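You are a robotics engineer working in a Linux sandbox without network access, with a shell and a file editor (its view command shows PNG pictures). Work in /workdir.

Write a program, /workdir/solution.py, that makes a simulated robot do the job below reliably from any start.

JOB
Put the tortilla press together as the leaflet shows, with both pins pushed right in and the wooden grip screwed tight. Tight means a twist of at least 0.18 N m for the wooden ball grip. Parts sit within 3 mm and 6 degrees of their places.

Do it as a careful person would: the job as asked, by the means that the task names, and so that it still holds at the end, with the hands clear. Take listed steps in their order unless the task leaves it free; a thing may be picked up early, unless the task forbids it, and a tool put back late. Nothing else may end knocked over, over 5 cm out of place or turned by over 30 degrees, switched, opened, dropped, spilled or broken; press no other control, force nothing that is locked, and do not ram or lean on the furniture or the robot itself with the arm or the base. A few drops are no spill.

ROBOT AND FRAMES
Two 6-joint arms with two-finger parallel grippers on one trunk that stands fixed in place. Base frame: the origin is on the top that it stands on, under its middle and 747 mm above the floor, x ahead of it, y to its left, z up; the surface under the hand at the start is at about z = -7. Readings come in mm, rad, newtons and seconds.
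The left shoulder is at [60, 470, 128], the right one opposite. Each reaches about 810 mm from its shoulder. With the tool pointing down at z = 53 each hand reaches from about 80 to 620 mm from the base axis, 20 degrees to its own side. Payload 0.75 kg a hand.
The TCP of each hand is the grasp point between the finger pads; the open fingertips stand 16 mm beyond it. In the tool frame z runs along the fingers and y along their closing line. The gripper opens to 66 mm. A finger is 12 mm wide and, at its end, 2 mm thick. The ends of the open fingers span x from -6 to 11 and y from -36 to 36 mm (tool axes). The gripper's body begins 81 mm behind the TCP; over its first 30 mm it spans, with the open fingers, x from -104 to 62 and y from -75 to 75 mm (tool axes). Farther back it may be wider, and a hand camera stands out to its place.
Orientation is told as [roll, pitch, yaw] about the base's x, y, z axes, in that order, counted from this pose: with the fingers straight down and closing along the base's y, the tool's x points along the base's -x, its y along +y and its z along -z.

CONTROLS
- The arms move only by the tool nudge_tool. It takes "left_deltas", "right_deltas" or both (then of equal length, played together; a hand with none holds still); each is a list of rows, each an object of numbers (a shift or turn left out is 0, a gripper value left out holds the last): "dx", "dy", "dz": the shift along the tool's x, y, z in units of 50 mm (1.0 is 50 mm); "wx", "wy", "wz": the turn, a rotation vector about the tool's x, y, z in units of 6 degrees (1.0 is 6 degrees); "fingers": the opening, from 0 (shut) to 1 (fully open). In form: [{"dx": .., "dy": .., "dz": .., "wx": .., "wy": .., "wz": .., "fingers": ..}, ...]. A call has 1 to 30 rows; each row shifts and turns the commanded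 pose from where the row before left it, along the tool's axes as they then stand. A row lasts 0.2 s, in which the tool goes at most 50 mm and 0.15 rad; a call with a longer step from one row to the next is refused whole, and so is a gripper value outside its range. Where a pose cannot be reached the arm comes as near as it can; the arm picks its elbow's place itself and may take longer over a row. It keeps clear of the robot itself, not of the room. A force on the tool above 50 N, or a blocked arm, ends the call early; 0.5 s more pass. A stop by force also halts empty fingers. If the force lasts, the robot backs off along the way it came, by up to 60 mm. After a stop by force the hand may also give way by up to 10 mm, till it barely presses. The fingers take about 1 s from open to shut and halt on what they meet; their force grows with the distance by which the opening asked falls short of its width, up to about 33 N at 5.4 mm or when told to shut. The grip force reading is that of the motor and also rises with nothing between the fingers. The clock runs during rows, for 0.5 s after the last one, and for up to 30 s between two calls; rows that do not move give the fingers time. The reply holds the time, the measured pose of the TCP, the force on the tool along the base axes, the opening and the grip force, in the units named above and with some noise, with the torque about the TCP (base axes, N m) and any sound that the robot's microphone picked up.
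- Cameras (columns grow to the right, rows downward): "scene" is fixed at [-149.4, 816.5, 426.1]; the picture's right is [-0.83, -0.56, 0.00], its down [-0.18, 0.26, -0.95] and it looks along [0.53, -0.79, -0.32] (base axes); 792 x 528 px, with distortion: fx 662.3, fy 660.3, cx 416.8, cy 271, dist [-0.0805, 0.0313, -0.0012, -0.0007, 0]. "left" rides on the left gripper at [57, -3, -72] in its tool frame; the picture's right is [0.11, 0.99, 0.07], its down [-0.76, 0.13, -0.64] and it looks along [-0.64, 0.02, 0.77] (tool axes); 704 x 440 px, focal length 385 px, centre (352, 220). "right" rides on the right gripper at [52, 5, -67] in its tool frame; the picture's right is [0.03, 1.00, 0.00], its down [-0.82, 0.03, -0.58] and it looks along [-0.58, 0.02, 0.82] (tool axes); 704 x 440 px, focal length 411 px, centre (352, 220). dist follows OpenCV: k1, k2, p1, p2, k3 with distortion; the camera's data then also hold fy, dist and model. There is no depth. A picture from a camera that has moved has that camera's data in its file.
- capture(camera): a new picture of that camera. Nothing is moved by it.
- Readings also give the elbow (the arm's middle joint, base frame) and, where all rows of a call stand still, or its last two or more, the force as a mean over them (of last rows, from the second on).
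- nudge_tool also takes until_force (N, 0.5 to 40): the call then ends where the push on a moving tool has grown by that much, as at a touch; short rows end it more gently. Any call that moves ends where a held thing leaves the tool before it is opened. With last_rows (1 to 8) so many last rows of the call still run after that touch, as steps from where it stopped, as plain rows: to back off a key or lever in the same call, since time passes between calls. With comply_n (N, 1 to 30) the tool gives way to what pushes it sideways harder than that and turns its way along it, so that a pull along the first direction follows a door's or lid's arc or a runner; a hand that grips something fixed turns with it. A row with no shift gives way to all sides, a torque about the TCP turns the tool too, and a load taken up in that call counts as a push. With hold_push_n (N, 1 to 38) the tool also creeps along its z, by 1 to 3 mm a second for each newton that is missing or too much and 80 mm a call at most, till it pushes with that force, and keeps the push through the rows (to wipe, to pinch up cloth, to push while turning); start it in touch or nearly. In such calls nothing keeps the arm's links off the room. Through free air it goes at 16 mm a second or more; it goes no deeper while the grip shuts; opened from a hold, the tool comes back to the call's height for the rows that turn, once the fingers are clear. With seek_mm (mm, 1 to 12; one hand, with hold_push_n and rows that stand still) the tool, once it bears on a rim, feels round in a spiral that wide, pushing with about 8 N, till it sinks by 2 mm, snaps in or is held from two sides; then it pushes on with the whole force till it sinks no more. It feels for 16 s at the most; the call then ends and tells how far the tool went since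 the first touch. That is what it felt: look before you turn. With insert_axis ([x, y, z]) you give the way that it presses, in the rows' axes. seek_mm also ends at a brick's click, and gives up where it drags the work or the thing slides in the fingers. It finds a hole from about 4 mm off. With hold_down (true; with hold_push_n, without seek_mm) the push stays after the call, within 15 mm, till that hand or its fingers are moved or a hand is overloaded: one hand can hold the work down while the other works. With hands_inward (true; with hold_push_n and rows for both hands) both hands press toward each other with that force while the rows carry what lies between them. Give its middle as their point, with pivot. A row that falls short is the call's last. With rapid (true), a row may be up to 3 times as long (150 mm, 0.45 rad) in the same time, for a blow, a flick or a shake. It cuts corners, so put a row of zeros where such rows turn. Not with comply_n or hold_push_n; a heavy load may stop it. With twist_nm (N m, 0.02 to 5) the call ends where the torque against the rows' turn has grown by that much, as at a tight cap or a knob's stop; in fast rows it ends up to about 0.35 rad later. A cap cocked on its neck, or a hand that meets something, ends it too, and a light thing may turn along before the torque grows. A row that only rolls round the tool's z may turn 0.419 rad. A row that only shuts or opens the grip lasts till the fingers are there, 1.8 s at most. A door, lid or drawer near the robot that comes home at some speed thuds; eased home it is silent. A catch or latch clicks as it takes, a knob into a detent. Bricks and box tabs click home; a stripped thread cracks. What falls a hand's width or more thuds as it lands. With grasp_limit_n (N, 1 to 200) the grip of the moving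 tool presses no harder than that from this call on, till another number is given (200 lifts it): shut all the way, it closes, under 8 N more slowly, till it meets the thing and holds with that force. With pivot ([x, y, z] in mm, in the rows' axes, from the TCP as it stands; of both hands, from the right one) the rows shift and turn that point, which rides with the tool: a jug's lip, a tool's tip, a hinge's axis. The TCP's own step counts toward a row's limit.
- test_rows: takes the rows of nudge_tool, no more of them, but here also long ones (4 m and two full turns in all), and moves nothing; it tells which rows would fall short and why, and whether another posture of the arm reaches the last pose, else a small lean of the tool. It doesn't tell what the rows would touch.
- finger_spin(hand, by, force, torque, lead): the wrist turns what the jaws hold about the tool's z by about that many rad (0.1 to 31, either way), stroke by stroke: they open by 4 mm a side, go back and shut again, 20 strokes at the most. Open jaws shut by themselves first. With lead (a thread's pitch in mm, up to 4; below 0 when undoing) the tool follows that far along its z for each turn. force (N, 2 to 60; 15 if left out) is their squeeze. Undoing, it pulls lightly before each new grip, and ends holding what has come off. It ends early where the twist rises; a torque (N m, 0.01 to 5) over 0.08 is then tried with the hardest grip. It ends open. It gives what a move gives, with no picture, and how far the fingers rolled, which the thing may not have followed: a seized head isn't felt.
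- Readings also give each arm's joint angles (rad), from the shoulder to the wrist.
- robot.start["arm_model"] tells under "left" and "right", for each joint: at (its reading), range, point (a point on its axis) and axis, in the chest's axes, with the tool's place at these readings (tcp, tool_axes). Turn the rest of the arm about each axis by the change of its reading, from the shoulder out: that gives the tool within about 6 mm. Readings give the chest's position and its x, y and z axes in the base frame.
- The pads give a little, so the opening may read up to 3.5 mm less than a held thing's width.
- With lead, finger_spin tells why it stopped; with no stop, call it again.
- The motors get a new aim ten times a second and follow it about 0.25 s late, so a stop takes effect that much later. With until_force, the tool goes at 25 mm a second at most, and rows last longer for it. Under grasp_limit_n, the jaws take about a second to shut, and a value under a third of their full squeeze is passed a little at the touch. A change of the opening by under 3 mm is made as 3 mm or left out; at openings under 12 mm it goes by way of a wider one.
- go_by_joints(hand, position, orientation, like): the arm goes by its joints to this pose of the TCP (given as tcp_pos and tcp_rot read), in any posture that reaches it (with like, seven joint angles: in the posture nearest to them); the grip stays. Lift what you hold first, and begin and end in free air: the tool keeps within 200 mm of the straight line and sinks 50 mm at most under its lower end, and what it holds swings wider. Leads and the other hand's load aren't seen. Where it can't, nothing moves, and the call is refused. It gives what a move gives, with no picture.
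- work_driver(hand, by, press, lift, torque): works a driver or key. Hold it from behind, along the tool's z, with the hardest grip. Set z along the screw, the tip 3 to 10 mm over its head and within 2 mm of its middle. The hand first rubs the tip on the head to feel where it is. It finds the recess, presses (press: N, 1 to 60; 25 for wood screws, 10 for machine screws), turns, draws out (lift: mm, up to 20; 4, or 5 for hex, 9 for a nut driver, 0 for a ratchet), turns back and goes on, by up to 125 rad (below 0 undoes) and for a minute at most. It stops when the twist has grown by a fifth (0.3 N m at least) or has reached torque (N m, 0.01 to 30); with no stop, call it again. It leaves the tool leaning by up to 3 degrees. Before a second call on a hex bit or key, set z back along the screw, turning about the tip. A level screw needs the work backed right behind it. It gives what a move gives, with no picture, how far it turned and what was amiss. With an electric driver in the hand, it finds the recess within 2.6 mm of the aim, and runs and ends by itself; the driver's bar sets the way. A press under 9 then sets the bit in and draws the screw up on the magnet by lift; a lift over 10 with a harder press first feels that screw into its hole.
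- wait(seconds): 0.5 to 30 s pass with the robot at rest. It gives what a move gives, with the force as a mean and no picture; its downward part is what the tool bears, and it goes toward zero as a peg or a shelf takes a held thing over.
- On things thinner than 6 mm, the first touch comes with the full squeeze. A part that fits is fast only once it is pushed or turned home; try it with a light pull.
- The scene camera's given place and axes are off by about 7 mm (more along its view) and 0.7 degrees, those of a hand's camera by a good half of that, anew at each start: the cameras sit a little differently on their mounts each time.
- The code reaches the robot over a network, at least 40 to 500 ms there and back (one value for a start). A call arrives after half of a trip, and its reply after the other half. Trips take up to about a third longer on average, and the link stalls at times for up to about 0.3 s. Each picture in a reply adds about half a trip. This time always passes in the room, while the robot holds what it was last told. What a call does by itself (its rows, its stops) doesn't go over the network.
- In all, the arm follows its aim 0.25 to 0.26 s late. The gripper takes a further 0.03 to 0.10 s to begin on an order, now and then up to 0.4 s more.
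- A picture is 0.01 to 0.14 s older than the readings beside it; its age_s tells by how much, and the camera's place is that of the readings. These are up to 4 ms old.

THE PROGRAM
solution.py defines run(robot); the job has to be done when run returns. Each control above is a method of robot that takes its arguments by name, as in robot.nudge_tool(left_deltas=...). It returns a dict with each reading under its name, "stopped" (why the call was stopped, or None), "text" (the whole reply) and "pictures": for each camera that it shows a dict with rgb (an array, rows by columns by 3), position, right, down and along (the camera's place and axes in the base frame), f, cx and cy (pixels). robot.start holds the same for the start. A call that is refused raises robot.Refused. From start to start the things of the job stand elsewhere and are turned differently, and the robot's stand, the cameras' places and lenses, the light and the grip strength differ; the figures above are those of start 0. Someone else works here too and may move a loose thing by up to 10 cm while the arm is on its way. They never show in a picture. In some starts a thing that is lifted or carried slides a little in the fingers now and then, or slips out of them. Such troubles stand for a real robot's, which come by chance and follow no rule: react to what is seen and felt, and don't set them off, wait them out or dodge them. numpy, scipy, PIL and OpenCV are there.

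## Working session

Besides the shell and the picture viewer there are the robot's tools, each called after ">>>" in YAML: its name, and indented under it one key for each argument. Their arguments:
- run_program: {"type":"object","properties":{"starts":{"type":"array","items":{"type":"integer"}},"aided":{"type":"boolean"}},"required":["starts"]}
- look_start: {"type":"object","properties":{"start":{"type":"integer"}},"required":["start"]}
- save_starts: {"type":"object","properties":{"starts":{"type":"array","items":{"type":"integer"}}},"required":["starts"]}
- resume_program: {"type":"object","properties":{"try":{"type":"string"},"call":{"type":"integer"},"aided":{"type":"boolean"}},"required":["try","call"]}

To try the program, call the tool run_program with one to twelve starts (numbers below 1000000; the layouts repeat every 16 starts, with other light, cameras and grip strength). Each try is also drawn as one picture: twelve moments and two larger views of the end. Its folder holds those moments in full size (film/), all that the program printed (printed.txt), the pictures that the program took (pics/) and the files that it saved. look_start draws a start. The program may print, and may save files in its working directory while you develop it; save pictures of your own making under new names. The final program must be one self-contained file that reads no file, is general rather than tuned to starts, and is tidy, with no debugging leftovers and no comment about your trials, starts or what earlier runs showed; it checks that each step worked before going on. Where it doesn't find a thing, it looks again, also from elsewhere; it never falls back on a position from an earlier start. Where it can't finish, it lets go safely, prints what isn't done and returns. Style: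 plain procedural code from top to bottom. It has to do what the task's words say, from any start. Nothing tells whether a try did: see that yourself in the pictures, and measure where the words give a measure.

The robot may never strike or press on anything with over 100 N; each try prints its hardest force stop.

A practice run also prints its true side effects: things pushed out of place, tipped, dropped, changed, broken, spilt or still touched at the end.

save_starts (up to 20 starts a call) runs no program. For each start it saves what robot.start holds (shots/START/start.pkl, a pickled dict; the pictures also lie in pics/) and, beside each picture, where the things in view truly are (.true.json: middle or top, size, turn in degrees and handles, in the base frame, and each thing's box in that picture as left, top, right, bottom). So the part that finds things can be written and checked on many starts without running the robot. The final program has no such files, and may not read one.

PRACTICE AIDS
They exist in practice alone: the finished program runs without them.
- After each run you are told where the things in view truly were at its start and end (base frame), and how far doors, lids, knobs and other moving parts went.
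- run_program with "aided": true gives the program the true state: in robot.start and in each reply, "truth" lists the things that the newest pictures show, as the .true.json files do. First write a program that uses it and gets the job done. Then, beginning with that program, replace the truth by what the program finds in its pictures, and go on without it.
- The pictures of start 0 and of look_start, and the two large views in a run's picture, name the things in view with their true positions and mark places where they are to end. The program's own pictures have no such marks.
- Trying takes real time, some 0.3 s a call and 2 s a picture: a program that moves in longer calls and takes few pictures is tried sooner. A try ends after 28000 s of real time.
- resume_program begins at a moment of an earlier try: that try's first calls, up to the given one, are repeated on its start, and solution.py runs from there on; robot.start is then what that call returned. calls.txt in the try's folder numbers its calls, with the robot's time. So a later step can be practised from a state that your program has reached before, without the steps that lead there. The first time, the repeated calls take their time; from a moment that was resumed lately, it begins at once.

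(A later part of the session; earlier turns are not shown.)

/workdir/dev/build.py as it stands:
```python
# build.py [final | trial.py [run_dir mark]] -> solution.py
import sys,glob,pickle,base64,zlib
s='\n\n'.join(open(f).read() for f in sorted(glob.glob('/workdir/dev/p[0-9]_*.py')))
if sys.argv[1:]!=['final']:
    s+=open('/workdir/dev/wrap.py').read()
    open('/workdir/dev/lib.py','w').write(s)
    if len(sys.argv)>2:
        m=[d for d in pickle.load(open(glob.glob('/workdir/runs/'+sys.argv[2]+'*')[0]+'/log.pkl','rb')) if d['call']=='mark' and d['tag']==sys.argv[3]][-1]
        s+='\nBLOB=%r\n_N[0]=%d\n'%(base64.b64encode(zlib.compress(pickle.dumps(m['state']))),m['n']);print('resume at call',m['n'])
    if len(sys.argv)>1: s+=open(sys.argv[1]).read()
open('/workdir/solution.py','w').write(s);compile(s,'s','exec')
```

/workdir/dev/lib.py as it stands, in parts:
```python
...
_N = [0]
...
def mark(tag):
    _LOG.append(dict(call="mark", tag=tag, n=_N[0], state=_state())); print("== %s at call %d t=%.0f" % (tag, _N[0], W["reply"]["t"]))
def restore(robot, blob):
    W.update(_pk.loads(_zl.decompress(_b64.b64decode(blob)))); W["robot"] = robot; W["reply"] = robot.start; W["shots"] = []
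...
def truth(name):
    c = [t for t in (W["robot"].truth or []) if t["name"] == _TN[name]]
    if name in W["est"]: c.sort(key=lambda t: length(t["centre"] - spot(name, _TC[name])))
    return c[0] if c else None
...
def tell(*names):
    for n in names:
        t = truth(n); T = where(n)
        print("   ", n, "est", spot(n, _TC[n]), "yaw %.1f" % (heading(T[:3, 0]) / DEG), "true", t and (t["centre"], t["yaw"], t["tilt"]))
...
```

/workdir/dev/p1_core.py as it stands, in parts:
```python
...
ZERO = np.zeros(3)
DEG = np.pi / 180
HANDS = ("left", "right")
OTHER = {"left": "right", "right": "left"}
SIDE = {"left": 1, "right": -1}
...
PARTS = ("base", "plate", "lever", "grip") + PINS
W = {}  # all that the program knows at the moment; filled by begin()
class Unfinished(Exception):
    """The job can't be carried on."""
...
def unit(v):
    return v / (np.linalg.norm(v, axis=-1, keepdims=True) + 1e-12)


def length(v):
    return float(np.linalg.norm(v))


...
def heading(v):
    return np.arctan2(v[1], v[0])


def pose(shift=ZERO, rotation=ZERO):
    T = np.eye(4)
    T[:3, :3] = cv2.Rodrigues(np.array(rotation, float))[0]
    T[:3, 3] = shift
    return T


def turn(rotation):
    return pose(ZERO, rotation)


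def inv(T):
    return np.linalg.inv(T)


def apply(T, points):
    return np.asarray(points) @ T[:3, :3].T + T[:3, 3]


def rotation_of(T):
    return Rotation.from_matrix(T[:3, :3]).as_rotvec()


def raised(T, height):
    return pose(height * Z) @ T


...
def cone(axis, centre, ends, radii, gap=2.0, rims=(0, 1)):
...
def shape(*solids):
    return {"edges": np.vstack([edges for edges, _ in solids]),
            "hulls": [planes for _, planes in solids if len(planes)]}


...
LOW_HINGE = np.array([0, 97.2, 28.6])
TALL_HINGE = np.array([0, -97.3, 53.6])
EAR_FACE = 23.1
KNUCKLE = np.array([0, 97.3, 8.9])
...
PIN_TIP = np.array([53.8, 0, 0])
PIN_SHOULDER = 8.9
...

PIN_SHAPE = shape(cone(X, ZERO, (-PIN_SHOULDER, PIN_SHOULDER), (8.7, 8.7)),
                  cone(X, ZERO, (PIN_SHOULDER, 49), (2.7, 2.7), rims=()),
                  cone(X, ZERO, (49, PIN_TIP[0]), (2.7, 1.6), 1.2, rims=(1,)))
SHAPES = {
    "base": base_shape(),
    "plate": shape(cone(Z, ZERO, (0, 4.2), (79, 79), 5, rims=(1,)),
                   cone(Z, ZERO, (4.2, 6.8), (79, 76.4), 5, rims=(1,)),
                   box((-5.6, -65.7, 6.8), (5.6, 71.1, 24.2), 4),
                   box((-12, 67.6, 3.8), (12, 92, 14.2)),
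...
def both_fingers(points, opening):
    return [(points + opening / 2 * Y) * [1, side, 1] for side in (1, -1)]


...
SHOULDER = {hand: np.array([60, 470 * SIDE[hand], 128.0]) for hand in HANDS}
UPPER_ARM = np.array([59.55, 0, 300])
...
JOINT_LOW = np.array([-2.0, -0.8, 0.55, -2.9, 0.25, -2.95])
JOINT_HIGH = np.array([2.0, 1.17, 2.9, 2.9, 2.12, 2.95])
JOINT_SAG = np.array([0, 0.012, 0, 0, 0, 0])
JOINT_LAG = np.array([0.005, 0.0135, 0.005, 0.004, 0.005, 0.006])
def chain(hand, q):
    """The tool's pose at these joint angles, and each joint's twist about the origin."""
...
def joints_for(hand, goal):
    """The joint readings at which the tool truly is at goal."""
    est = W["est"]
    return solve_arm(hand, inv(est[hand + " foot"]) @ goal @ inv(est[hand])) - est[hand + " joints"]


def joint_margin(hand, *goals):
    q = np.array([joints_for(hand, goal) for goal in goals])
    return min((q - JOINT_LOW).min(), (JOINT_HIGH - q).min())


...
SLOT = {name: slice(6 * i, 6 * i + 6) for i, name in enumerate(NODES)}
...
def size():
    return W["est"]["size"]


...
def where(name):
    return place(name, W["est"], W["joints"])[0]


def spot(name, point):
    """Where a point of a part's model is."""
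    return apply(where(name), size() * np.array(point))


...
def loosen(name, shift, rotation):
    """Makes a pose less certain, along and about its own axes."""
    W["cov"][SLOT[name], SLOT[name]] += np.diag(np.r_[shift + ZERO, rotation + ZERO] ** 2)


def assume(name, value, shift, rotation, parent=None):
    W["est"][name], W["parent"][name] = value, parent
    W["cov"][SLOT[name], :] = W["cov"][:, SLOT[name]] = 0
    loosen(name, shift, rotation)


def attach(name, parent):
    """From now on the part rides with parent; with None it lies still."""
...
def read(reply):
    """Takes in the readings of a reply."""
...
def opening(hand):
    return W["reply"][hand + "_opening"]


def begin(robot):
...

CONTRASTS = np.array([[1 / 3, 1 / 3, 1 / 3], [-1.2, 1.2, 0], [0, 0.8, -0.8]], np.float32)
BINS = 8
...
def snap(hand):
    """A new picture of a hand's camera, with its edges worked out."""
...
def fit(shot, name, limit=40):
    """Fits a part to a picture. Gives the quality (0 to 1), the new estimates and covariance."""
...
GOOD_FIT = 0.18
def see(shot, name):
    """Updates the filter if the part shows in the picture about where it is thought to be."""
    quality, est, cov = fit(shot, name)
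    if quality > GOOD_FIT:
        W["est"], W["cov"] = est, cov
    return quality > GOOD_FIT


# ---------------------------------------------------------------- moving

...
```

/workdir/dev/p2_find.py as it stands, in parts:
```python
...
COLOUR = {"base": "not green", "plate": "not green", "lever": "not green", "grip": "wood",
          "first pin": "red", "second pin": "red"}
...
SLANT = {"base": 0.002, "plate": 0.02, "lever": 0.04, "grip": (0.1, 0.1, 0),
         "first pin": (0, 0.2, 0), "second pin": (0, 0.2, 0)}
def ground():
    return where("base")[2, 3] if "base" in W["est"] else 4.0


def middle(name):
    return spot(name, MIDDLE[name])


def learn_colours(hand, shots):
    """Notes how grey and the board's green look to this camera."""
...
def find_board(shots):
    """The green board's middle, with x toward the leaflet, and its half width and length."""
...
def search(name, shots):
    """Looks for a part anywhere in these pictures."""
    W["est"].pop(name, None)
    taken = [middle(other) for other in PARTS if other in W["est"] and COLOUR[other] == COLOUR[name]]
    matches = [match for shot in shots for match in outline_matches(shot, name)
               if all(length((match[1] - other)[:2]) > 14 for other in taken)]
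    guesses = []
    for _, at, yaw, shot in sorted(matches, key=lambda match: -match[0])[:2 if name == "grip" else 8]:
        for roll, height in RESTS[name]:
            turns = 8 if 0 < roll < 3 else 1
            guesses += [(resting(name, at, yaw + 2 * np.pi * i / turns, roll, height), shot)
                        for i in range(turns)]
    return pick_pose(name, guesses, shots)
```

View /tmp/m.png

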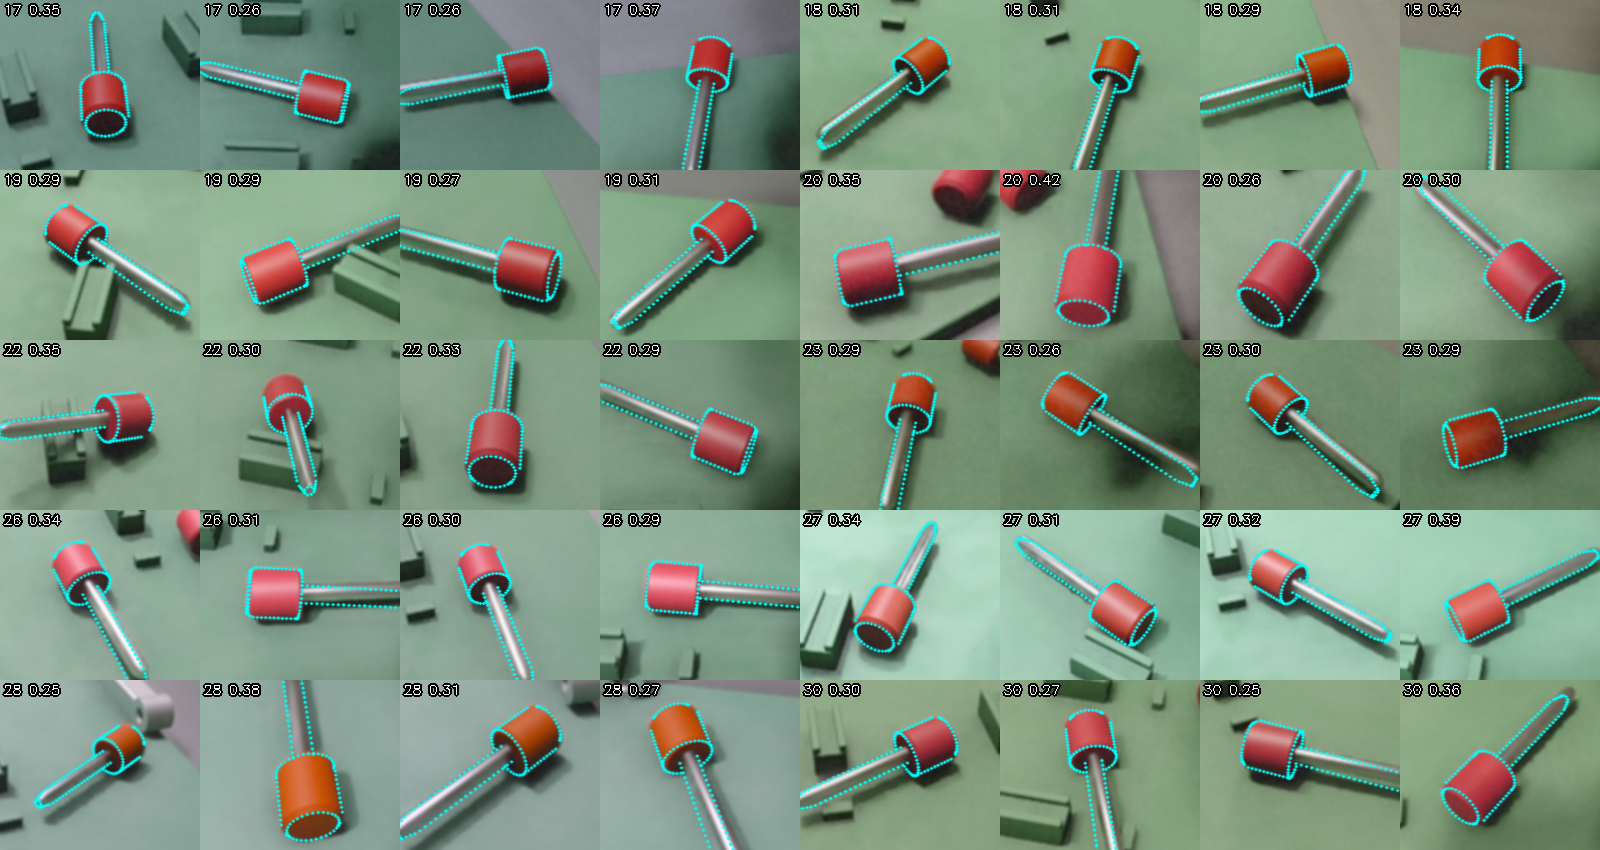

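```bash
cd /workdir; python3 - <<'E'
s=open('dev/p1_core.py').read()
s=s.replace("[-1.2, 1.2, 0], [0, 0.8, -0.8]]","[-3, 3, 0], [0, 2, -2]]")
a=s.index("PIN_SHAPE = ");b=s.index("SHAPES = {")
s=s[:a]+'''PIN_SHAPE = shape(cone(X, ZERO, (-PIN_SHOULDER, -7.4), (7.4, 8.7), 1.5, rims=(0,)),
                  cone(X, ZERO, (-7.4, PIN_SHOULDER), (8.7, 8.7), 1.5, rims=(1,)),
                  cone(X, ZERO, (PIN_SHOULDER, 48.5), (3.1, 3.1), rims=()),
                  cone(X, ZERO, (48.5, PIN_TIP[0]), (3.1, 1.6), 1.2, rims=(1,)))
'''+s[b:]
s=s[:s.index("# ---------------------------------------------------------------- moving")].rstrip()+"\n"
open('dev/p1_core.py','w').write(s)
s=open('dev/p2_find.py').read()
s=s.replace("turns = 8 if 0 < roll < 3 else 1",'turns = 8 if 0 < roll < 3 else 2 if name in ("base", "lever") else 1').replace('[:2 if name == "grip" else 8]','[:2 if name == "grip" else 6]')
s=s.replace('''    return where("base")[2, 3] if "base" in W["est"] else 4.0''','''    if "base" in W["est"]:
        W["ground"] = where("base")[2, 3]
    return W.get("ground", 4.0)''')
open('dev/p2_find.py','w').write(s)
E
cat > dev/p3_move.py <<'E'
# ---------------------------------------------------------------- moving

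PAD = np.array([2.5, 0, 10])  # the point of the tool at which things are held
HAND_BALLS = np.array([(0, 50, -97, 30), (0, -50, -97, 30), (0, 0, -105, 38), (-75, 0, -108, 33),
                       (45, 0, -85, 22), (0, 0, -150, 40), (0, 0, -200, 40)])
FINGER_BALLS = np.array([(2.5, 1, 11, 5), (2, 4, 0, 9), (0, 9, -15, 14), (-2, 16, -35, 20),
                         (-4, 24, -58, 24)])


def hand_of(name):
    """The hand that a part rides with, or None."""
    while name and name not in HANDS:
        name = W["parent"].get(name)
    return name


def tool_for(name, goal):
    """The pose of the hand that puts what it holds, or itself, at goal."""
    return goal @ inv(where(name)) @ where(hand_of(name))


def part_points(names):
    return np.vstack([np.zeros((0, 3))] + [spot(name, SHAPES[name]["edges"][::4, :3])
                                           for name in names if name in W["est"]])


def obstacles(*but):
    return part_points(name for name in PARTS if name not in but and not hand_of(name))


def arm_balls(hand, tool, width):
    """Centres and radii of balls that cover fingers, hand and forearm; the last is the elbow."""
    q = joints_for(hand, tool)
    elbow = SHOULDER[hand] + apply(turn(q[0] * Z) @ turn(q[1] * Y), UPPER_ARM)
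    centres = apply(tool, np.vstack(both_fingers(FINGER_BALLS[:, :3], width) + [HAND_BALLS[:, :3]]))
    forearm = np.linspace(centres[-1], elbow, 6)[1:]
    return (np.vstack([centres, forearm]),
            np.r_[FINGER_BALLS[:, 3], FINGER_BALLS[:, 3], HAND_BALLS[:, 3], [35] * 5])


def gap_to(points, centres, radii):
    """The least gap between the balls and posts that reach up to the points."""
    apart = centres[:, None] - points
    apart[..., 2] = apart[..., 2].clip(0)
    return (np.linalg.norm(apart, axis=2).min(1, initial=999) - radii).min()


def room_for(hand, tool, width=66):
    """The least gap between an arm and the leaflet, camera pole, wall and other arm."""
    centres, radii = arm_balls(hand, tool, width)
    others, other_radii = arm_balls(OTHER[hand], where(OTHER[hand]), opening(OTHER[hand]))
    gaps = [np.linalg.norm(centres[:, :2], axis=1) - 55, centres[:, 1] + 580,
            (np.linalg.norm(centres[:, None] - others, axis=2) - other_radii).min(1)]
    if "board" in W:
        gaps.append(W["board size"][0] + 25 + 0.35 * centres[:, 2] - apply(inv(W["board"]), centres)[:, 0])
    return (np.array(gaps) - radii).min()


def rows_along(path):
    steps = [inv(a) @ b for a, b in zip(path, path[1:])]
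    return [dict(zip(("dx", "dy", "dz", "wx", "wy", "wz"),
                     np.r_[T[:3, 3] / 50, rotation_of(T) / (6 * DEG)].tolist())) for T in steps]


def nudge(hand, rows, **options):
    """Plays the rows. False if they were stopped."""
    for i in range(0, len(rows), 30):
        if read(W["robot"].nudge_tool(**{hand + "_deltas": rows[i:i + 30]}, **options))["stopped"]:
            return False
    return True


def way(hand, q, by, count):
    """Poses of the tool as the joints turn: a straight line if it is short, and never below one."""
    path = [chain(hand, q + t * by)[0] for t in np.linspace(0, 1, count + 1)]
    for T, straight in zip(path, np.linspace(path[0][:3, 3], path[-1][:3, 3], count + 1)):
        T[:3, 3] = straight if abs(by).max() < 0.45 else [*T[:2, 3], max(T[2, 3], straight[2])]
    return path


def move_joints(hand, by, step=30, share=1.0, **options):
    """Turns the joints, each after taking up that share of the lead which its friction asks for."""
    q, old = W["joints"][hand], W["lead"][hand]
    full = np.where(abs(by) > 1e-6, np.sign(by) * JOINT_LAG, old)
    lead = old + share * (full - old)
    count, excess = 0, 2
    while excess > 1:
        count = max(count + 1, int(count * excess))
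        path = way(hand, q + JOINT_SAG + lead, by, count)
        excess = max(max(length(T[:3, 3]) / step, length(rotation_of(T)) / 0.11)
                     for T in (inv(a) @ b for a, b in zip(path, path[1:])))
    aim = chain(hand, q + JOINT_SAG + old)[0]
    done = nudge(hand, rows_along([aim] + path[1 if abs(by).max() < 0.03 else 0:]), **options)
    went = W["joints"][hand] - q
    lead = np.clip(lead + by - went, -JOINT_LAG, JOINT_LAG)
    W["lead"][hand] = lead + (full - lead) * np.clip(went * np.sign(by) / 0.02, 0, 1)
    return done


def move(name, goal, step=30, **options):
    """Moves a hand, or the part that it holds, to goal."""
    hand = hand_of(name)
    q = np.clip(joints_for(hand, tool_for(name, goal)), JOINT_LOW - 0.05, JOINT_HIGH + 0.05)
    by = q - W["joints"][hand]
    by[abs(by) < [0.001, 0.001, 0.002, 0.008, 0.008, 0.008]] = 0
    return move_joints(hand, by, step, **options)


def settle(name, goal, point=ZERO, within=1.0, tries=12):
    """Brings a point of a hand or held part to where goal puts it, with the three big joints."""
    hand = hand_of(name)
    for left in range(tries, -1, -1):
        here = apply(where(name), point)
        miss = point - apply(inv(goal), here)
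        if (abs(miss) < within).all() or not left:
            return left > 0
        miss[abs(miss) < 0.5 * np.array(within)] = 0
        twists = chain(hand, W["joints"][hand])[1][:, :3]
        levers = twists[:3] + np.cross(twists[3:].T, here).T
        by = np.linalg.solve(levers, goal[:3, :3] @ miss)
        by[abs(by) * np.linalg.norm(levers, axis=0) < 0.35 * np.min(within)] = 0
        move_joints(hand, np.r_[0.8 * by.clip(-0.06, 0.06), ZERO], 2, 0.6)


def travel(name, goal):
    """Goes up, over and down to goal, no higher than it takes to pass clear of everything."""
    hand = hand_of(name)
    ends = [where(hand), tool_for(name, goal)]
    load = apply(inv(ends[0]), part_points(part for part in PARTS if hand_of(part) == hand))
    load = np.vstack([load, *both_fingers(16.4 * Z, opening(hand))])
    posts, plans = obstacles(), []
    for height in (30, 45, 60, 80, 100, 125, 160):
        over = [raised(T, max(0, ground() + height - apply(T, load)[:, 2].min())) for T in ends]
        a, b = (joints_for(hand, T) for T in over)
        gap = min(min(gap_to(posts, apply(T, load), 0), room_for(hand, T, opening(hand)) + 8,
                      gap_to(posts, *arm_balls(hand, T, opening(hand))),
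                      apply(T, load)[:, 2].min() - ground() - 10) for T in way(hand, a, b - a, 14))
        plans.append((min(gap, 15) - 0.02 * height, over))
        if gap > 15:
            break
    over = max(plans, key=lambda plan: plan[0])[1]
    if over[0][2, 3] > ends[0][2, 3] + 2:
        move(hand, over[0], 20)
    move(hand, over[1], 22 if len(load) > 2 else 35)
    if over[1][2, 3] > ends[1][2, 3] + 2:
        move(hand, ends[1], 15)


def fingers(hand, width, **options):
    nudge(hand, [{"fingers": float(np.clip(width / 66, 0, 1))}, {}], **options)


def view_pose(hand, target, bearing, dip, distance):
    """The tool's pose from which the camera sees target just off the fingertips."""
    eye = W["est"][hand + " camera"][:3, 3] * [1, 0, 1]
    sight = unit(np.array([16, 0, 16]) - eye)
    T = turn(bearing * Z) @ turn((np.arctan2(-sight[0], sight[2]) + dip + np.pi / 2) * Y)
    return pose(target - apply(T, eye + distance * sight)) @ T


def look(hand, target, bearing, dip, distance):
    """A picture of target, from as near to the wished view as the arm can safely go."""
    changes = [(swing, nod, farther) for swing in range(-180, 180, 15)
               for nod in (0, -12, 12, -24, 24, 36) for farther in (0, -30, 40, 90, 150)
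               if 12 * DEG < dip + nod * DEG < 85 * DEG]
    posts = obstacles()
    for swing, nod, farther in sorted(changes, key=lambda c: length(np.array(c) / (30, 20, 60))):
        goal = view_pose(hand, target, bearing + swing * DEG, dip + nod * DEG, distance + farther)
        if (joint_margin(hand, goal) > 0.03 and goal[2, 3] > ground() + 55 and room_for(hand, goal) > 20
                and gap_to(posts, *arm_balls(hand, goal, 66)) > 25):
            travel(hand, goal)
            break
    if opening(hand) < 60:
        fingers(hand, 66)
    return snap(hand)


def park(hand):
    goal = pose((300, 400 * SIDE[hand], 170), np.pi * Y)
    if length(where(hand)[:3, 3] - goal[:3, 3]) > 30:
        travel(hand, goal)
E
cat > dev/p4_steps.py <<'E'
# ---------------------------------------------------------------- looking for a part

OWNER = {"base": "right", "plate": "left", "lever": "right", "grip": "left",
         "first pin": "right", "second pin": "right"}
# Wide views for the left hand, mirrored for the right: x, y, bearing and dip in degrees.
WIDE_VIEWS = ((320, 370, -30, 70), (330, 210, -62, 70), (310, 25, -70, 55))
MORE_VIEWS = ((420, 150, -35, 55), (190, 140, -95, 65), (200, 300, -70, 80), (430, 330, -10, 60),
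              (330, 510, 10, 70))


def wide_look(hand, x, y, bearing, dip):
    return look(hand, np.array([x, y * SIDE[hand], 0]), bearing * SIDE[hand] * DEG, dip * DEG, 355)


def glimpse(name, shots):
    """Notes roughly where a part lies, without trusting so small a likeness any further."""
    est, cov = dict(W["est"]), W["cov"].copy()
    if not search(name, shots):
        return False
    T, W["est"], W["cov"] = where(name), est, cov
    assume(name, T, 10, 0.05)
    return True


def survey():
    """Looks over the whole table with both hands, and learns how their cameras sit."""
    shots = {}
    for hand in HANDS:
        shots[hand] = [wide_look(hand, *view) for view in WIDE_VIEWS]
        for shot in shots[hand]:
            see(shot, hand)
        learn_colours(hand, shots[hand])
        park(hand)
    find_board(shots["left"] + shots["right"])
    search("base", shots["right"]) or search("base", shots["left"])
    for name in PARTS[1:]:
        glimpse(name, shots[OWNER[name]])
    for hand in HANDS[::-1]:
        locate("base", hand)
    find_board(shots["left"] + shots["right"])


def look_around(name, hand):
    """Takes wide views, first with this hand and then with the other, until the part shows."""
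    for eye in (hand, OTHER[hand]):
        if not any(hand_of(part) == eye for part in PARTS):
            park(OTHER[eye])
            for views in (WIDE_VIEWS, MORE_VIEWS):
                if glimpse(name, [wide_look(eye, *view) for view in views]):
                    return
    raise Unfinished(f"the {name} is nowhere to be seen")


def locate(name, hand):
    """Measures a part's pose from two sides, and follows it if it isn't where it was."""
    for attempt in range(5):
        if name not in W["est"]:
            look_around(name, hand)
        park(OTHER[hand])
        target = middle(name)
        bearing = heading(target - SHOULDER[hand]) + (0, 0, 0.3, -0.3, 0.5)[attempt]
        distance = 240 if COLOUR[name] == "not green" else 195
        shots = [look(hand, target, bearing + SIDE[hand] * swing * DEG, dip * DEG, distance)
                 for swing, dip in ((-35, 42), (35, 58))]
        if name == "base":
            loosen(name, (2, 2, 0), 0.02 * Z)
            if all([see(shot, name) for shot in shots]):
                return
        if search(name, shots) and length(middle(name) - target) < 45:
            if all(fit(shot, name)[0] > GOOD_FIT for shot in shots):
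                return
    raise Unfinished(f"the {name} can't be made out")


# ---------------------------------------------------------------- taking and laying down

WIDTH = {"base": 2 * EAR_FACE, "plate": 11.2, "lever": 13.2, "grip": 31.4,
         "first pin": 17.4, "second pin": 17.4}


def grasp(point, yaw, pitch, roll=0):
    """The tool's pose in a part's axes: from above, leaning back by pitch from the heading yaw."""
    return (pose(size() * np.array(point), yaw * DEG * Z) @ turn(roll * DEG * X)
            @ turn((180 - pitch) * DEG * Y) @ pose(-PAD))


def strain(hand, tool, width, posts):
    """Zero for a pose that the arm takes with ease, and the more the tighter it gets."""
    return (30 * max(0, 0.15 - joint_margin(hand, tool, raised(tool, 40)))
            + 0.2 * max(0, 12 - room_for(hand, tool, width))
            + 0.4 * max(0, 3 - gap_to(posts, *arm_balls(hand, tool, width))))


def holding(hand, name):
    return -4.5 < opening(hand) - size() * WIDTH[name] < 2.5


def take(name, hand, grasps, ends):
    """Picks a part up. Of the (cost, grasp) pairs it uses one that also reaches one of the ends."""
    width = size() * WIDTH[name] + 20
    for _ in range(4):
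        locate(name, hand)
        posts = obstacles(name)
        hold = min(grasps, key=lambda g: g[0] + strain(hand, where(name) @ g[1], width, posts)
                   + min(strain(hand, end @ g[1], width, posts[:0]) for end in ends))[1]
        if reach_for(name, hand, hold, width):
            move(hand, raised(where(hand), 30), 10)
            if holding(hand, name):
                see(snap(hand), name)
                return
        let_go(name, hand)
    raise Unfinished(f"the {name} can't be picked up")


def reach_for(name, hand, hold, width):
    """Closes the fingers on a part. False if it has been moved or isn't between them."""
    travel(hand, raised(where(name) @ hold, 45))
    if not see(snap(hand), name):
        return False
    fingers(hand, width)
    for height, within in ((16, 2.5), (0, 1.3)):
        goal = raised(where(name) @ hold, height)
        move(hand, goal, 8)
        settle(hand, goal, PAD, within, 5)
    before = inv(where(hand)) @ where(name)
    fingers(hand, 0)
    if not holding(hand, name):
        return False
    pad, across = apply(before @ hold, PAD), (before @ hold)[:3, 1]
    squared = pose(pad * [1, 0, 1], np.cross(across, Y)) @ pose(-pad) @ before
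    assume(name, squared, 0, 0, hand)
    loosen_in_hand(name, 1.5, 0.04)
    return True


def loosen_in_hand(name, shift, swing):
    """Allows for a held part having slid between the pads, and swung about them."""
    T = inv(W["est"][name]) @ pose(PAD)
    R = T[:3, :3]
    root = (np.block([[R, np.cross(T[:3, 3], R.T).T], [0 * R, R]])
            * [shift, shift / 3, shift, swing / 2, swing, swing / 3])
    W["cov"][SLOT[name], SLOT[name]] += root @ root.T


def let_go(name, hand):
    fingers(hand, max(opening(hand), size() * WIDTH[name] + 20))
    if hand_of(name):
        attach(name, None)
        loosen(name, 2, SLANT[name] + 0.03 * Z)
    move(hand, raised(where(hand), 45), 12)


def watch(name, shift=0.3, swing=0.01):
    """Measures the held part and the base in one picture."""
    shot = snap(hand_of(name))
    loosen_in_hand(name, shift, swing)
    loosen("base", (shift, shift, 0), swing / 3 * Z)
    return all([see(shot, name), see(shot, "base")])


HINGE = {"plate": LOW_HINGE, "lever": TALL_HINGE, "first pin": LOW_HINGE, "second pin": TALL_HINGE}
EYE = {"plate": KNUCKLE, "lever": ZERO}


def seat(name):
    """The pose that the plate or lever has in the press."""
    return where("base") @ pose(size() * (HINGE[name] - EYE[name]))


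def eye_miss(name):
    return apply(inv(seat(name)), spot(name, EYE[name])) - size() * EYE[name]


def lay(name):
    """Lowers the held plate or lever, with its eye between the ears."""
    eye, over = size() * EYE[name], 17.5 * size() + 2.5
    travel(name, raised(seat(name), over + 14))
    watch(name, 1.5, 0.04)
    for attempt in range(6):
        move(name, raised(seat(name), over), 6)
        watch(name)
        settle(name, raised(seat(name), over), eye, (0.5, 1.2, 1.8))
        print('over', eye_miss(name))
        settle(name, raised(seat(name), 9), eye, (0.5, 1.2, 4), 2)
        print('in', eye_miss(name))
        watch(name, 0.5, 0.04)
        print('seen', eye_miss(name))
        if eye_miss(name)[2] < 15 and abs(eye_miss(name)[0]) < 2:
            break
    move(name, raised(seat(name), 4), 3)
    settle(name, raised(seat(name), 3), eye, (1.2, 0.7, 2), 8)
    print('low', eye_miss(name))
    settle(name, raised(seat(name), -2), eye, (1.5, 0.8, 1), 3)
    print('down', eye_miss(name), W['reply'][hand_of(name) + '_ft_force'])
E
cat > dev/t1.py <<'E'
def trial(robot):
    begin(robot);survey();mark('surveyed')
    take('plate','left',[(abs(p)/30+(y<0)*2,grasp((0,6,16),y,p)) for y in (90,-90) for p in (0,15,30,-15)],[seat('plate')]);mark('held');print(opening('left'),W['reply']['left_ft_force'])
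    lay('plate');let_go('plate','left');s=snap('left');see(s,'plate');see(s,'base');print(eye_miss('plate'));tell('base','plate');mark('laid')
    take('first pin','right',[(abs(p-20)/15,grasp((-1,0,0),0,p)) for p in (12,20,28)],[where('base')@pose(LOW_HINGE+60*X,np.pi*Z)]);mark('pin held');print(opening('right'))
E
python3 dev/build.py dev/t1.py
```

```text
(no output)
```

>>> run_program:
  starts: [18]
  aided: true

```text
start 18: the program ran to its end; ended at 171 s after 85 calls; force stops 0; side effects: press pin1 is still touched; picture: runs/011_start18/film.png
truly, at the start (base frame, mm): tortilla press base middle [255.0, 41.0, 40.0], turned -100.0 degrees; press top plate middle [318.0, 270.0, 21.0], turned 157.0 degrees; hinge pin middle [173.0, -305.0, 17.0], turned 46.0 degrees; press lever middle [256.0, -132.0, 26.0], turned -62.0 degrees; hinge pin middle [313.0, -302.0, 17.0], turned -2.0 degrees; wooden ball grip middle [414.0, 377.0, 26.0], turned -169.0 degrees
truly, at the end (base frame, mm): tortilla press base middle [255.0, 41.0, 40.0], turned -100.0 degrees; press top plate middle [268.0, 36.0, 41.0], turned -99.0 degrees; hinge pin middle [173.0, -305.0, 17.0], turned 46.0 degrees; press lever middle [256.0, -132.0, 26.0], turned -62.0 degrees; hinge pin middle [310.0, -302.0, 49.0], turned -2.0 degrees; wooden ball grip middle [414.0, 377.0, 26.0], turned -169.0 degrees; tortilla press leaflet middle [525.0, -15.0, 131.0], turned -102.0 degrees; green drying board middle [264.0, 45.0, 11.0], turned -101.0 degrees
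== surveyed at call 23 t=61
== held at call 41 t=95
11.7 [0.0, 0.5, -6.0]
  [45] not seen: base 0.00
over [ 0.2 -0.3 20.3]
in [ 0.4  0.7 11.3]
seen [ 0.2  0.3 12.1]
low [ 1.2 -1.5  3.1]
down [ 1.5 -1.6  2. ] [-11.8, 13.3, 12.6]
[ 0.1 -1.3  1.9]
    base est [258.6  39.6  37.1] yaw -100.2 true ([255.0, 41.0, 40.0], -100.0, 0)
    plate est [270.5  35.4  40.6] yaw -98.9 true ([268.0, 36.0, 41.0], -99.0, 0)
== laid at call 70 t=136
== pin held at call 85 t=170
16.5
== end at call 85 t=170
cpu 21 s
```

```bash
cd /workdir
python3 dev/rp.py 1 011:45-70 011:85
```

```text
(no output)
```

View /tmp/m.png

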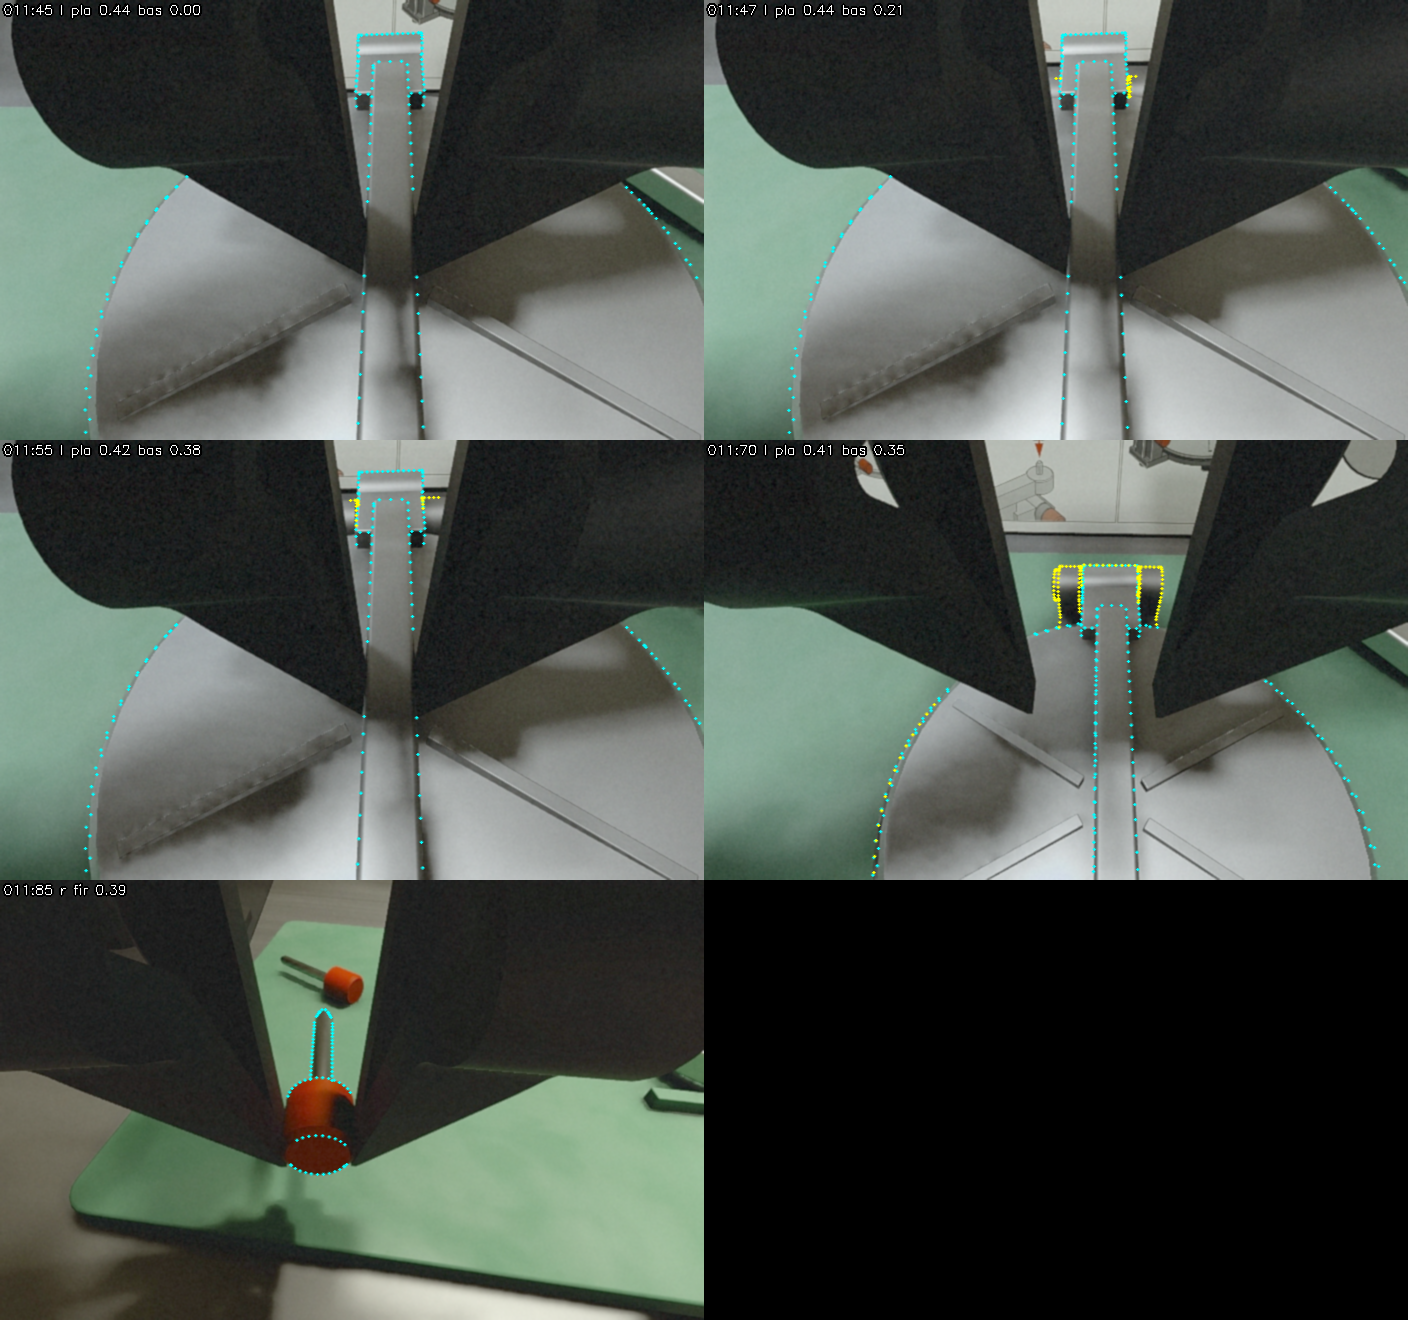

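```bash
cd /workdir; cat >> dev/p4_steps.py <<'E'


# ---------------------------------------------------------------- the pins

def pin_pose(name, out, roll=0):
    """A pin on its hinge's axis, that far short of being right in."""
    return where("base") @ pose(size() * (HINGE[name] + (EAR_FACE + PIN_SHOULDER) * X) + out * X,
                                np.pi * Z) @ turn(roll * DEG * X)


def tip_miss(name):
    """Where the pin's tip is from its place, in the base's axes."""
    return apply(inv(pin_pose(name, 0) @ pose(size() * PIN_TIP, np.pi * Z)), spot(name, PIN_TIP))
E
cat > dev/t2.py <<'E'
def trial(robot):
    restore(robot,BLOB);name='first pin';hand='right';attach('plate','base')
    free=size()*(PIN_TIP[0]-PIN_SHOULDER);tip=size()*PIN_TIP
    def w():
        s=snap(hand);loosen_in_hand(name,.3,.02);loosen('base',(.5,.5,0),.005*Z);see(s,name);see(s,'base')
        print(_N[0],'tip',tip_miss(name),'F',where('base')[:3,:3].T@W['reply'][hand+'_ft_force'],truth('base') and (truth('base')['centre'],truth('base')['yaw']),truth(name)['centre'])
    travel(name,pin_pose(name,free+16));w()
    move(name,pin_pose(name,free+6),5);w()
    settle(name,pin_pose(name,free+3),tip,(1.5,.7,.7));w();mark('aimed')
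    for out in (free-4,free-12,free-22,12,4,0,-3):
        move(name,pin_pose(name,out),3);w()
E
python3 dev/build.py dev/t2.py 011 "pin held"
```

```text
resume at call 85
```

>>> resume_program:
  try: "011_start18"
  call: 85
  aided: true

```text
start 18: the program ran to its end; ended at 214 s after 33 calls; force stops 0; side effects: press pin1 is still touched; picture: runs/012_start18/film.png
truly, at the start (base frame, mm): tortilla press base middle [255.0, 41.0, 40.0], turned -100.0 degrees; press top plate middle [318.0, 270.0, 21.0], turned 157.0 degrees; hinge pin middle [173.0, -305.0, 17.0], turned 46.0 degrees; press lever middle [256.0, -132.0, 26.0], turned -62.0 degrees; hinge pin middle [313.0, -302.0, 17.0], turned -2.0 degrees; wooden ball grip middle [414.0, 377.0, 26.0], turned -169.0 degrees
truly, at the end (base frame, mm): tortilla press base middle [256.0, 42.0, 40.0], turned -99.0 degrees; press top plate middle [269.0, 38.0, 41.0], turned -98.0 degrees; press lever middle [247.0, -121.0, 23.0], turned -67.0 degrees; hinge pin middle [352.0, 15.0, 37.0], turned -100.0 degrees; wooden ball grip middle [414.0, 377.0, 26.0], turned -169.0 degrees; green drying board middle [264.0, 46.0, 11.0], turned -101.0 degrees; tortilla press leaflet middle [525.0, -15.0, 131.0], turned -102.0 degrees
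89 tip [58.1  2.5  3.7] F [-1.9 -0.5  1.7] ([255.0, 41.0, 40.0], -100.0) [343.0, -44.0, 40.0]
91 tip [56.1 -2.6 -4.8] F [ 5.9 -2.1  0.1] ([255.0, 41.0, 40.0], -100.0) [339.0, -40.0, 32.0]
104 tip [48.7  0.1  0.7] F [ 5.1 -1.6 -1.5] ([255.0, 41.0, 40.0], -100.0) [343.0, -34.0, 37.0]
== aimed at call 104 t=196
106 tip [43.9 -0.4  0.7] F [ 6.6 -2.1  0.7] ([255.0, 41.0, 40.0], -100.0) [343.0, -29.0, 37.0]
108 tip [33.6  0.1  0.7] F [ 9.2 -2.8  0.1] ([255.0, 41.0, 40.0], -100.0) [345.0, -19.0, 36.0]
110 tip [25.  0.  1.] F [ 8.6 -3.2  1.1] ([255.0, 41.0, 40.0], -100.0) [347.0, -11.0, 37.0]
112 tip [11.5  0.2  1.1] F [ 9.5 -3.3  1.4] ([255.0, 41.0, 40.0], -100.0) [349.0, 3.0, 37.0]
114 tip [4.5 0.5 1.2] F [10.8 -3.6  2.3] ([255.0, 41.0, 40.0], -100.0) [350.0, 10.0, 37.0]
116 tip [0.9 0.2 0.8] F [14.1 -4.2  2.9] ([255.0, 41.0, 40.0], -100.0) [351.0, 13.0, 37.0]
118 tip [0.9 0.9 1.9] F [16.7 -4.4  4.9] ([256.0, 42.0, 40.0], -99.0) [352.0, 15.0, 37.0]
== end at call 118 t=213
cpu 1 s
```

```bash
cd /workdir; python3 dev/rp.py 1 012:89,104,108,118
```

```text
(no output)
```

View /tmp/m.png

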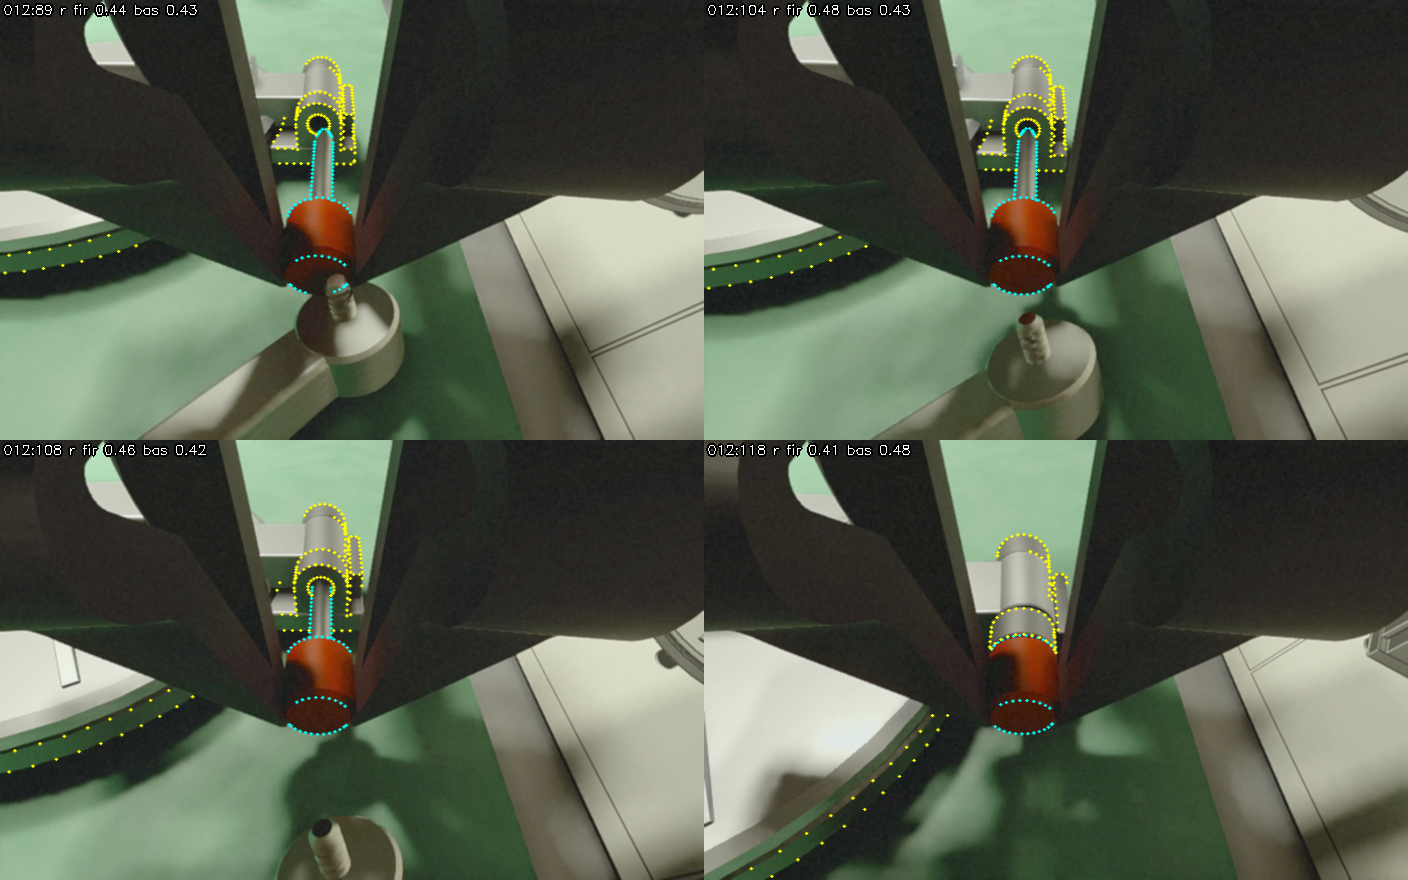

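```bash
cd /workdir; cat > dev/t3.py <<'E'
def trial(robot):
    restore(robot,BLOB);name='first pin';hand='right'
    def w():
        s=snap(hand);loosen_in_hand(name,.3,.02);loosen('base',(1,1,0),.01*Z);see(s,name);see(s,'base')
        print(_N[0],'tip',tip_miss(name),'F',where('base')[:3,:3].T@W['reply'][hand+'_ft_force'],where('base')[:3,:3].T@W['reply']['left_ft_force'],truth('base') and (truth('base')['centre'],truth('base')['yaw']),truth(name)['centre'])
    for out in (5,9,0,-1): move(name,pin_pose(name,out),3);w()
    fingers('left',0)
    g=lambda x:where('base')@grasp((x,97,28),0,25)
    print(room_for('left',g(-34),0),joint_margin('left',g(-34)))
    travel('left',g(-50));move('left',g(-36),5);settle('left',g(-33),PAD,1.5,4);w()
    for k in range(7):
        rows={}
        for h in HANDS:
            v=where(h)[:3,:3].T@where('base')[:3,0]*SIDE[h];rows[h+'_deltas']=rows_along([pose(v*i) for i in range(5)])
        read(robot.nudge_tool(**rows));w()
    rows={}
    for h in HANDS:
        v=-where(h)[:3,:3].T@where('base')[:3,0]*SIDE[h];rows[h+'_deltas']=rows_along([pose(v*i*7) for i in range(5)])
    read(robot.nudge_tool(**rows));w();move('left',g(-50),5);park('left')
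    let_go(name,hand);c=spot('base',LOW_HINGE+20*X)
    for b,d in((0,60),(80,80)):
        s=look(hand,c,b*DEG,d*DEG,150);loosen('base',(3,3,0),.03*Z);see(s,'base');see(s,name);print(tip_miss(name))
E
python3 dev/build.py dev/t3.py 012 end
```

```text
resume at call 118
```

>>> resume_program:
  try: "012_start18"
  call: 118
  aided: true

```text
start 18: the program ran to its end; ended at 291 s after 44 calls; force stops 0; side effects: none; picture: runs/013_start18/film.png
truly, at the start (base frame, mm): tortilla press base middle [255.0, 41.0, 40.0], turned -100.0 degrees; press top plate middle [318.0, 270.0, 21.0], turned 157.0 degrees; hinge pin middle [173.0, -305.0, 17.0], turned 46.0 degrees; press lever middle [256.0, -132.0, 26.0], turned -62.0 degrees; hinge pin middle [313.0, -302.0, 17.0], turned -2.0 degrees; wooden ball grip middle [414.0, 377.0, 26.0], turned -169.0 degrees
truly, at the end (base frame, mm): tortilla press base middle [266.0, 45.0, 40.0], turned -100.0 degrees; press top plate middle [279.0, 42.0, 41.0], turned -100.0 degrees; press lever middle [257.0, -118.0, 23.0], turned -66.0 degrees; hinge pin middle [361.0, 17.0, 37.0], turned -100.0 degrees; wooden ball grip middle [423.0, 380.0, 26.0], turned -168.0 degrees; green drying board middle [273.0, 48.0, 11.0], turned -101.0 degrees; tortilla press leaflet middle [525.0, -15.0, 131.0], turned -102.0 degrees
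120 tip [1.  0.7 1.9] F [ 9.4 -3.1  1.8] [1.2 3.1 0.7] ([256.0, 42.0, 40.0], -99.0) [352.0, 15.0, 37.0]
122 tip [4.  0.1 1.6] F [-5.   2.9 -0.4] [1.7 3.7 1.5] ([256.0, 42.0, 40.0], -99.0) [351.0, 13.0, 37.0]
124 tip [2.7 0.  0.2] F [10.6 -2.4  5.2] [0.9 3.4 0.8] ([256.0, 42.0, 40.0], -99.0) [351.0, 14.0, 37.0]
126 tip [ 1.1 -0.3  1.7] F [12.4 -3.5  6.1] [0.7 3.3 1.5] ([256.0, 42.0, 40.0], -99.0) [351.0, 15.0, 37.0]
-37.59758569310158 0.6491895796329985
  [129] left hand out of reach, approached as far as the arm can: row 2 (row 2: the arm would meet the other arm; short by 7.0 mm and 0.0 rad)
  [130] left hand out of reach, approached as far as the arm can: row 2 (row 2: the arm would meet the other arm; short by 5.0 mm and 0.0 rad)
  [134] left hand out of reach, approached as far as the arm can: row 3 (row 3: the arm would meet the other arm; short by 3.0 mm and 0.0 rad)
135 tip [ 1.8 -0.1  1. ] F [11.1 -3.3  4.4] [-8.1 -4.  11. ] ([256.0, 42.0, 40.0], -99.0) [351.0, 14.0, 37.0]
137 tip [1.5 0.4 0.3] F [19.  -5.4  7.2] [-13.   -5.7  11.3] ([256.0, 42.0, 40.0], -99.0) [351.0, 14.0, 37.0]
139 tip [ 1.3  0.3 -0.2] F [26.5 -9.   7.9] [-15.8  -5.1   9.5] ([256.0, 42.0, 40.0], -99.0) [352.0, 14.0, 37.0]
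  [141] not seen: first pin 0.02
141 tip [-0.3 -0.  -6.2] F [27.1 -7.2  3. ] [-16.1  -6.5   7.1] ([256.0, 42.0, 40.0], -99.0) [352.0, 15.0, 37.0]
  [143] not seen: first pin 0.04
143 tip [-0.3  0.2 -7.4] F [ 37.5 -11.1   5.1] [-22.7  -9.9   6. ] ([256.0, 42.0, 40.0], -99.0) [352.0, 16.0, 37.0]
145 tip [-2.   0.8 -6.1] F [ 40.3 -11.8   4.2] [-27.8 -11.    5.8] ([259.0, 43.0, 40.0], -99.0) [355.0, 17.0, 37.0]
147 tip [-2.   1.  -6.7] F [ 43.9 -11.5   3.8] [-30.9 -11.3   7.5] ([262.0, 44.0, 40.0], -99.0) [358.0, 18.0, 37.0]
149 tip [-2.1  2.  -7.2] F [ 46.2 -12.2   3.1] [-35.  -12.5   7.7] ([267.0, 45.0, 40.0], -99.0) [363.0, 19.0, 37.0]
151 tip [-1.7 -0.8 -4.4] F [-13.1   7.5   1.1] [0.2 8.6 7.8] ([266.0, 44.0, 40.0], -100.0) [361.0, 16.0, 37.0]
  [152] left hand out of reach, approached as far as the arm can: row 2 (row 2: the arm would meet the other arm; short by 4.0 mm and 0.0 rad)
  [154] stopped in row 4 (left hand): the arm was blocked (hand on the other arm); the commanded pose is now the measured one
[ 1.9 -7.1 12.5]
[ 4.1 -1.7 10.8]
== end at call 162 t=290
cpu 2 s
```

```bash
cd /workdir; python3 dev/rp.py 2 013:135,141,151 013:155-162; python3 - <<'E'
import sys;sys.path.insert(0,'/workdir/dev')
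from rp import *
L=load('013');print([ (k,v) for k,v in L[22].items() if k not in('truth','kw')][:0],L[21]['text'][:1500] if L[21]['call']!='capture' else L[22]['text'][:1500])
E
```

```text
[] t: 252.8
left_tcp_pos: [388.0, 86.1, 72.6]
left_tcp_rot: [-0.033, -0.441, -1.688]
left_ft_force: [-3.7, 17.0, 7.1]
left_ft_torque: [-1.14, -0.04, -0.19]
left_opening: 0.0
left_grip_force: 25.7
left_joint angles: [0.717, 0.442, 0.0, 1.543, 0.464, 0.977, -1.208]
left_elbow: [196.8, 349.9, 374.1]
right_tcp_pos: [346.9, -2.1, 36.7]
right_tcp_rot: [-0.004, -0.049, 1.429]
right_ft_force: [-11.7, -25.5, 3.0]
right_ft_torque: [0.95, 0.17, -0.07]
right_opening: 14.4
right_grip_force: 33.2
right_joint angles: [1.016, 0.75, 0.0, 1.058, 0.016, 1.288, -0.419]
right_elbow: [190.9, -259.0, 307.0]
left joints allow a turn about the tool's z of: [1.222, -0.873]
right joints allow a turn about the tool's z of: [3.491, -2.618]
chest position: [0.0, -0.0, 127.9]
chest axes: [[1.0, 0.0, 0.0001], [0.0, 1.0, 0.0], [-0.0001, 0.0, 1.0]]
```

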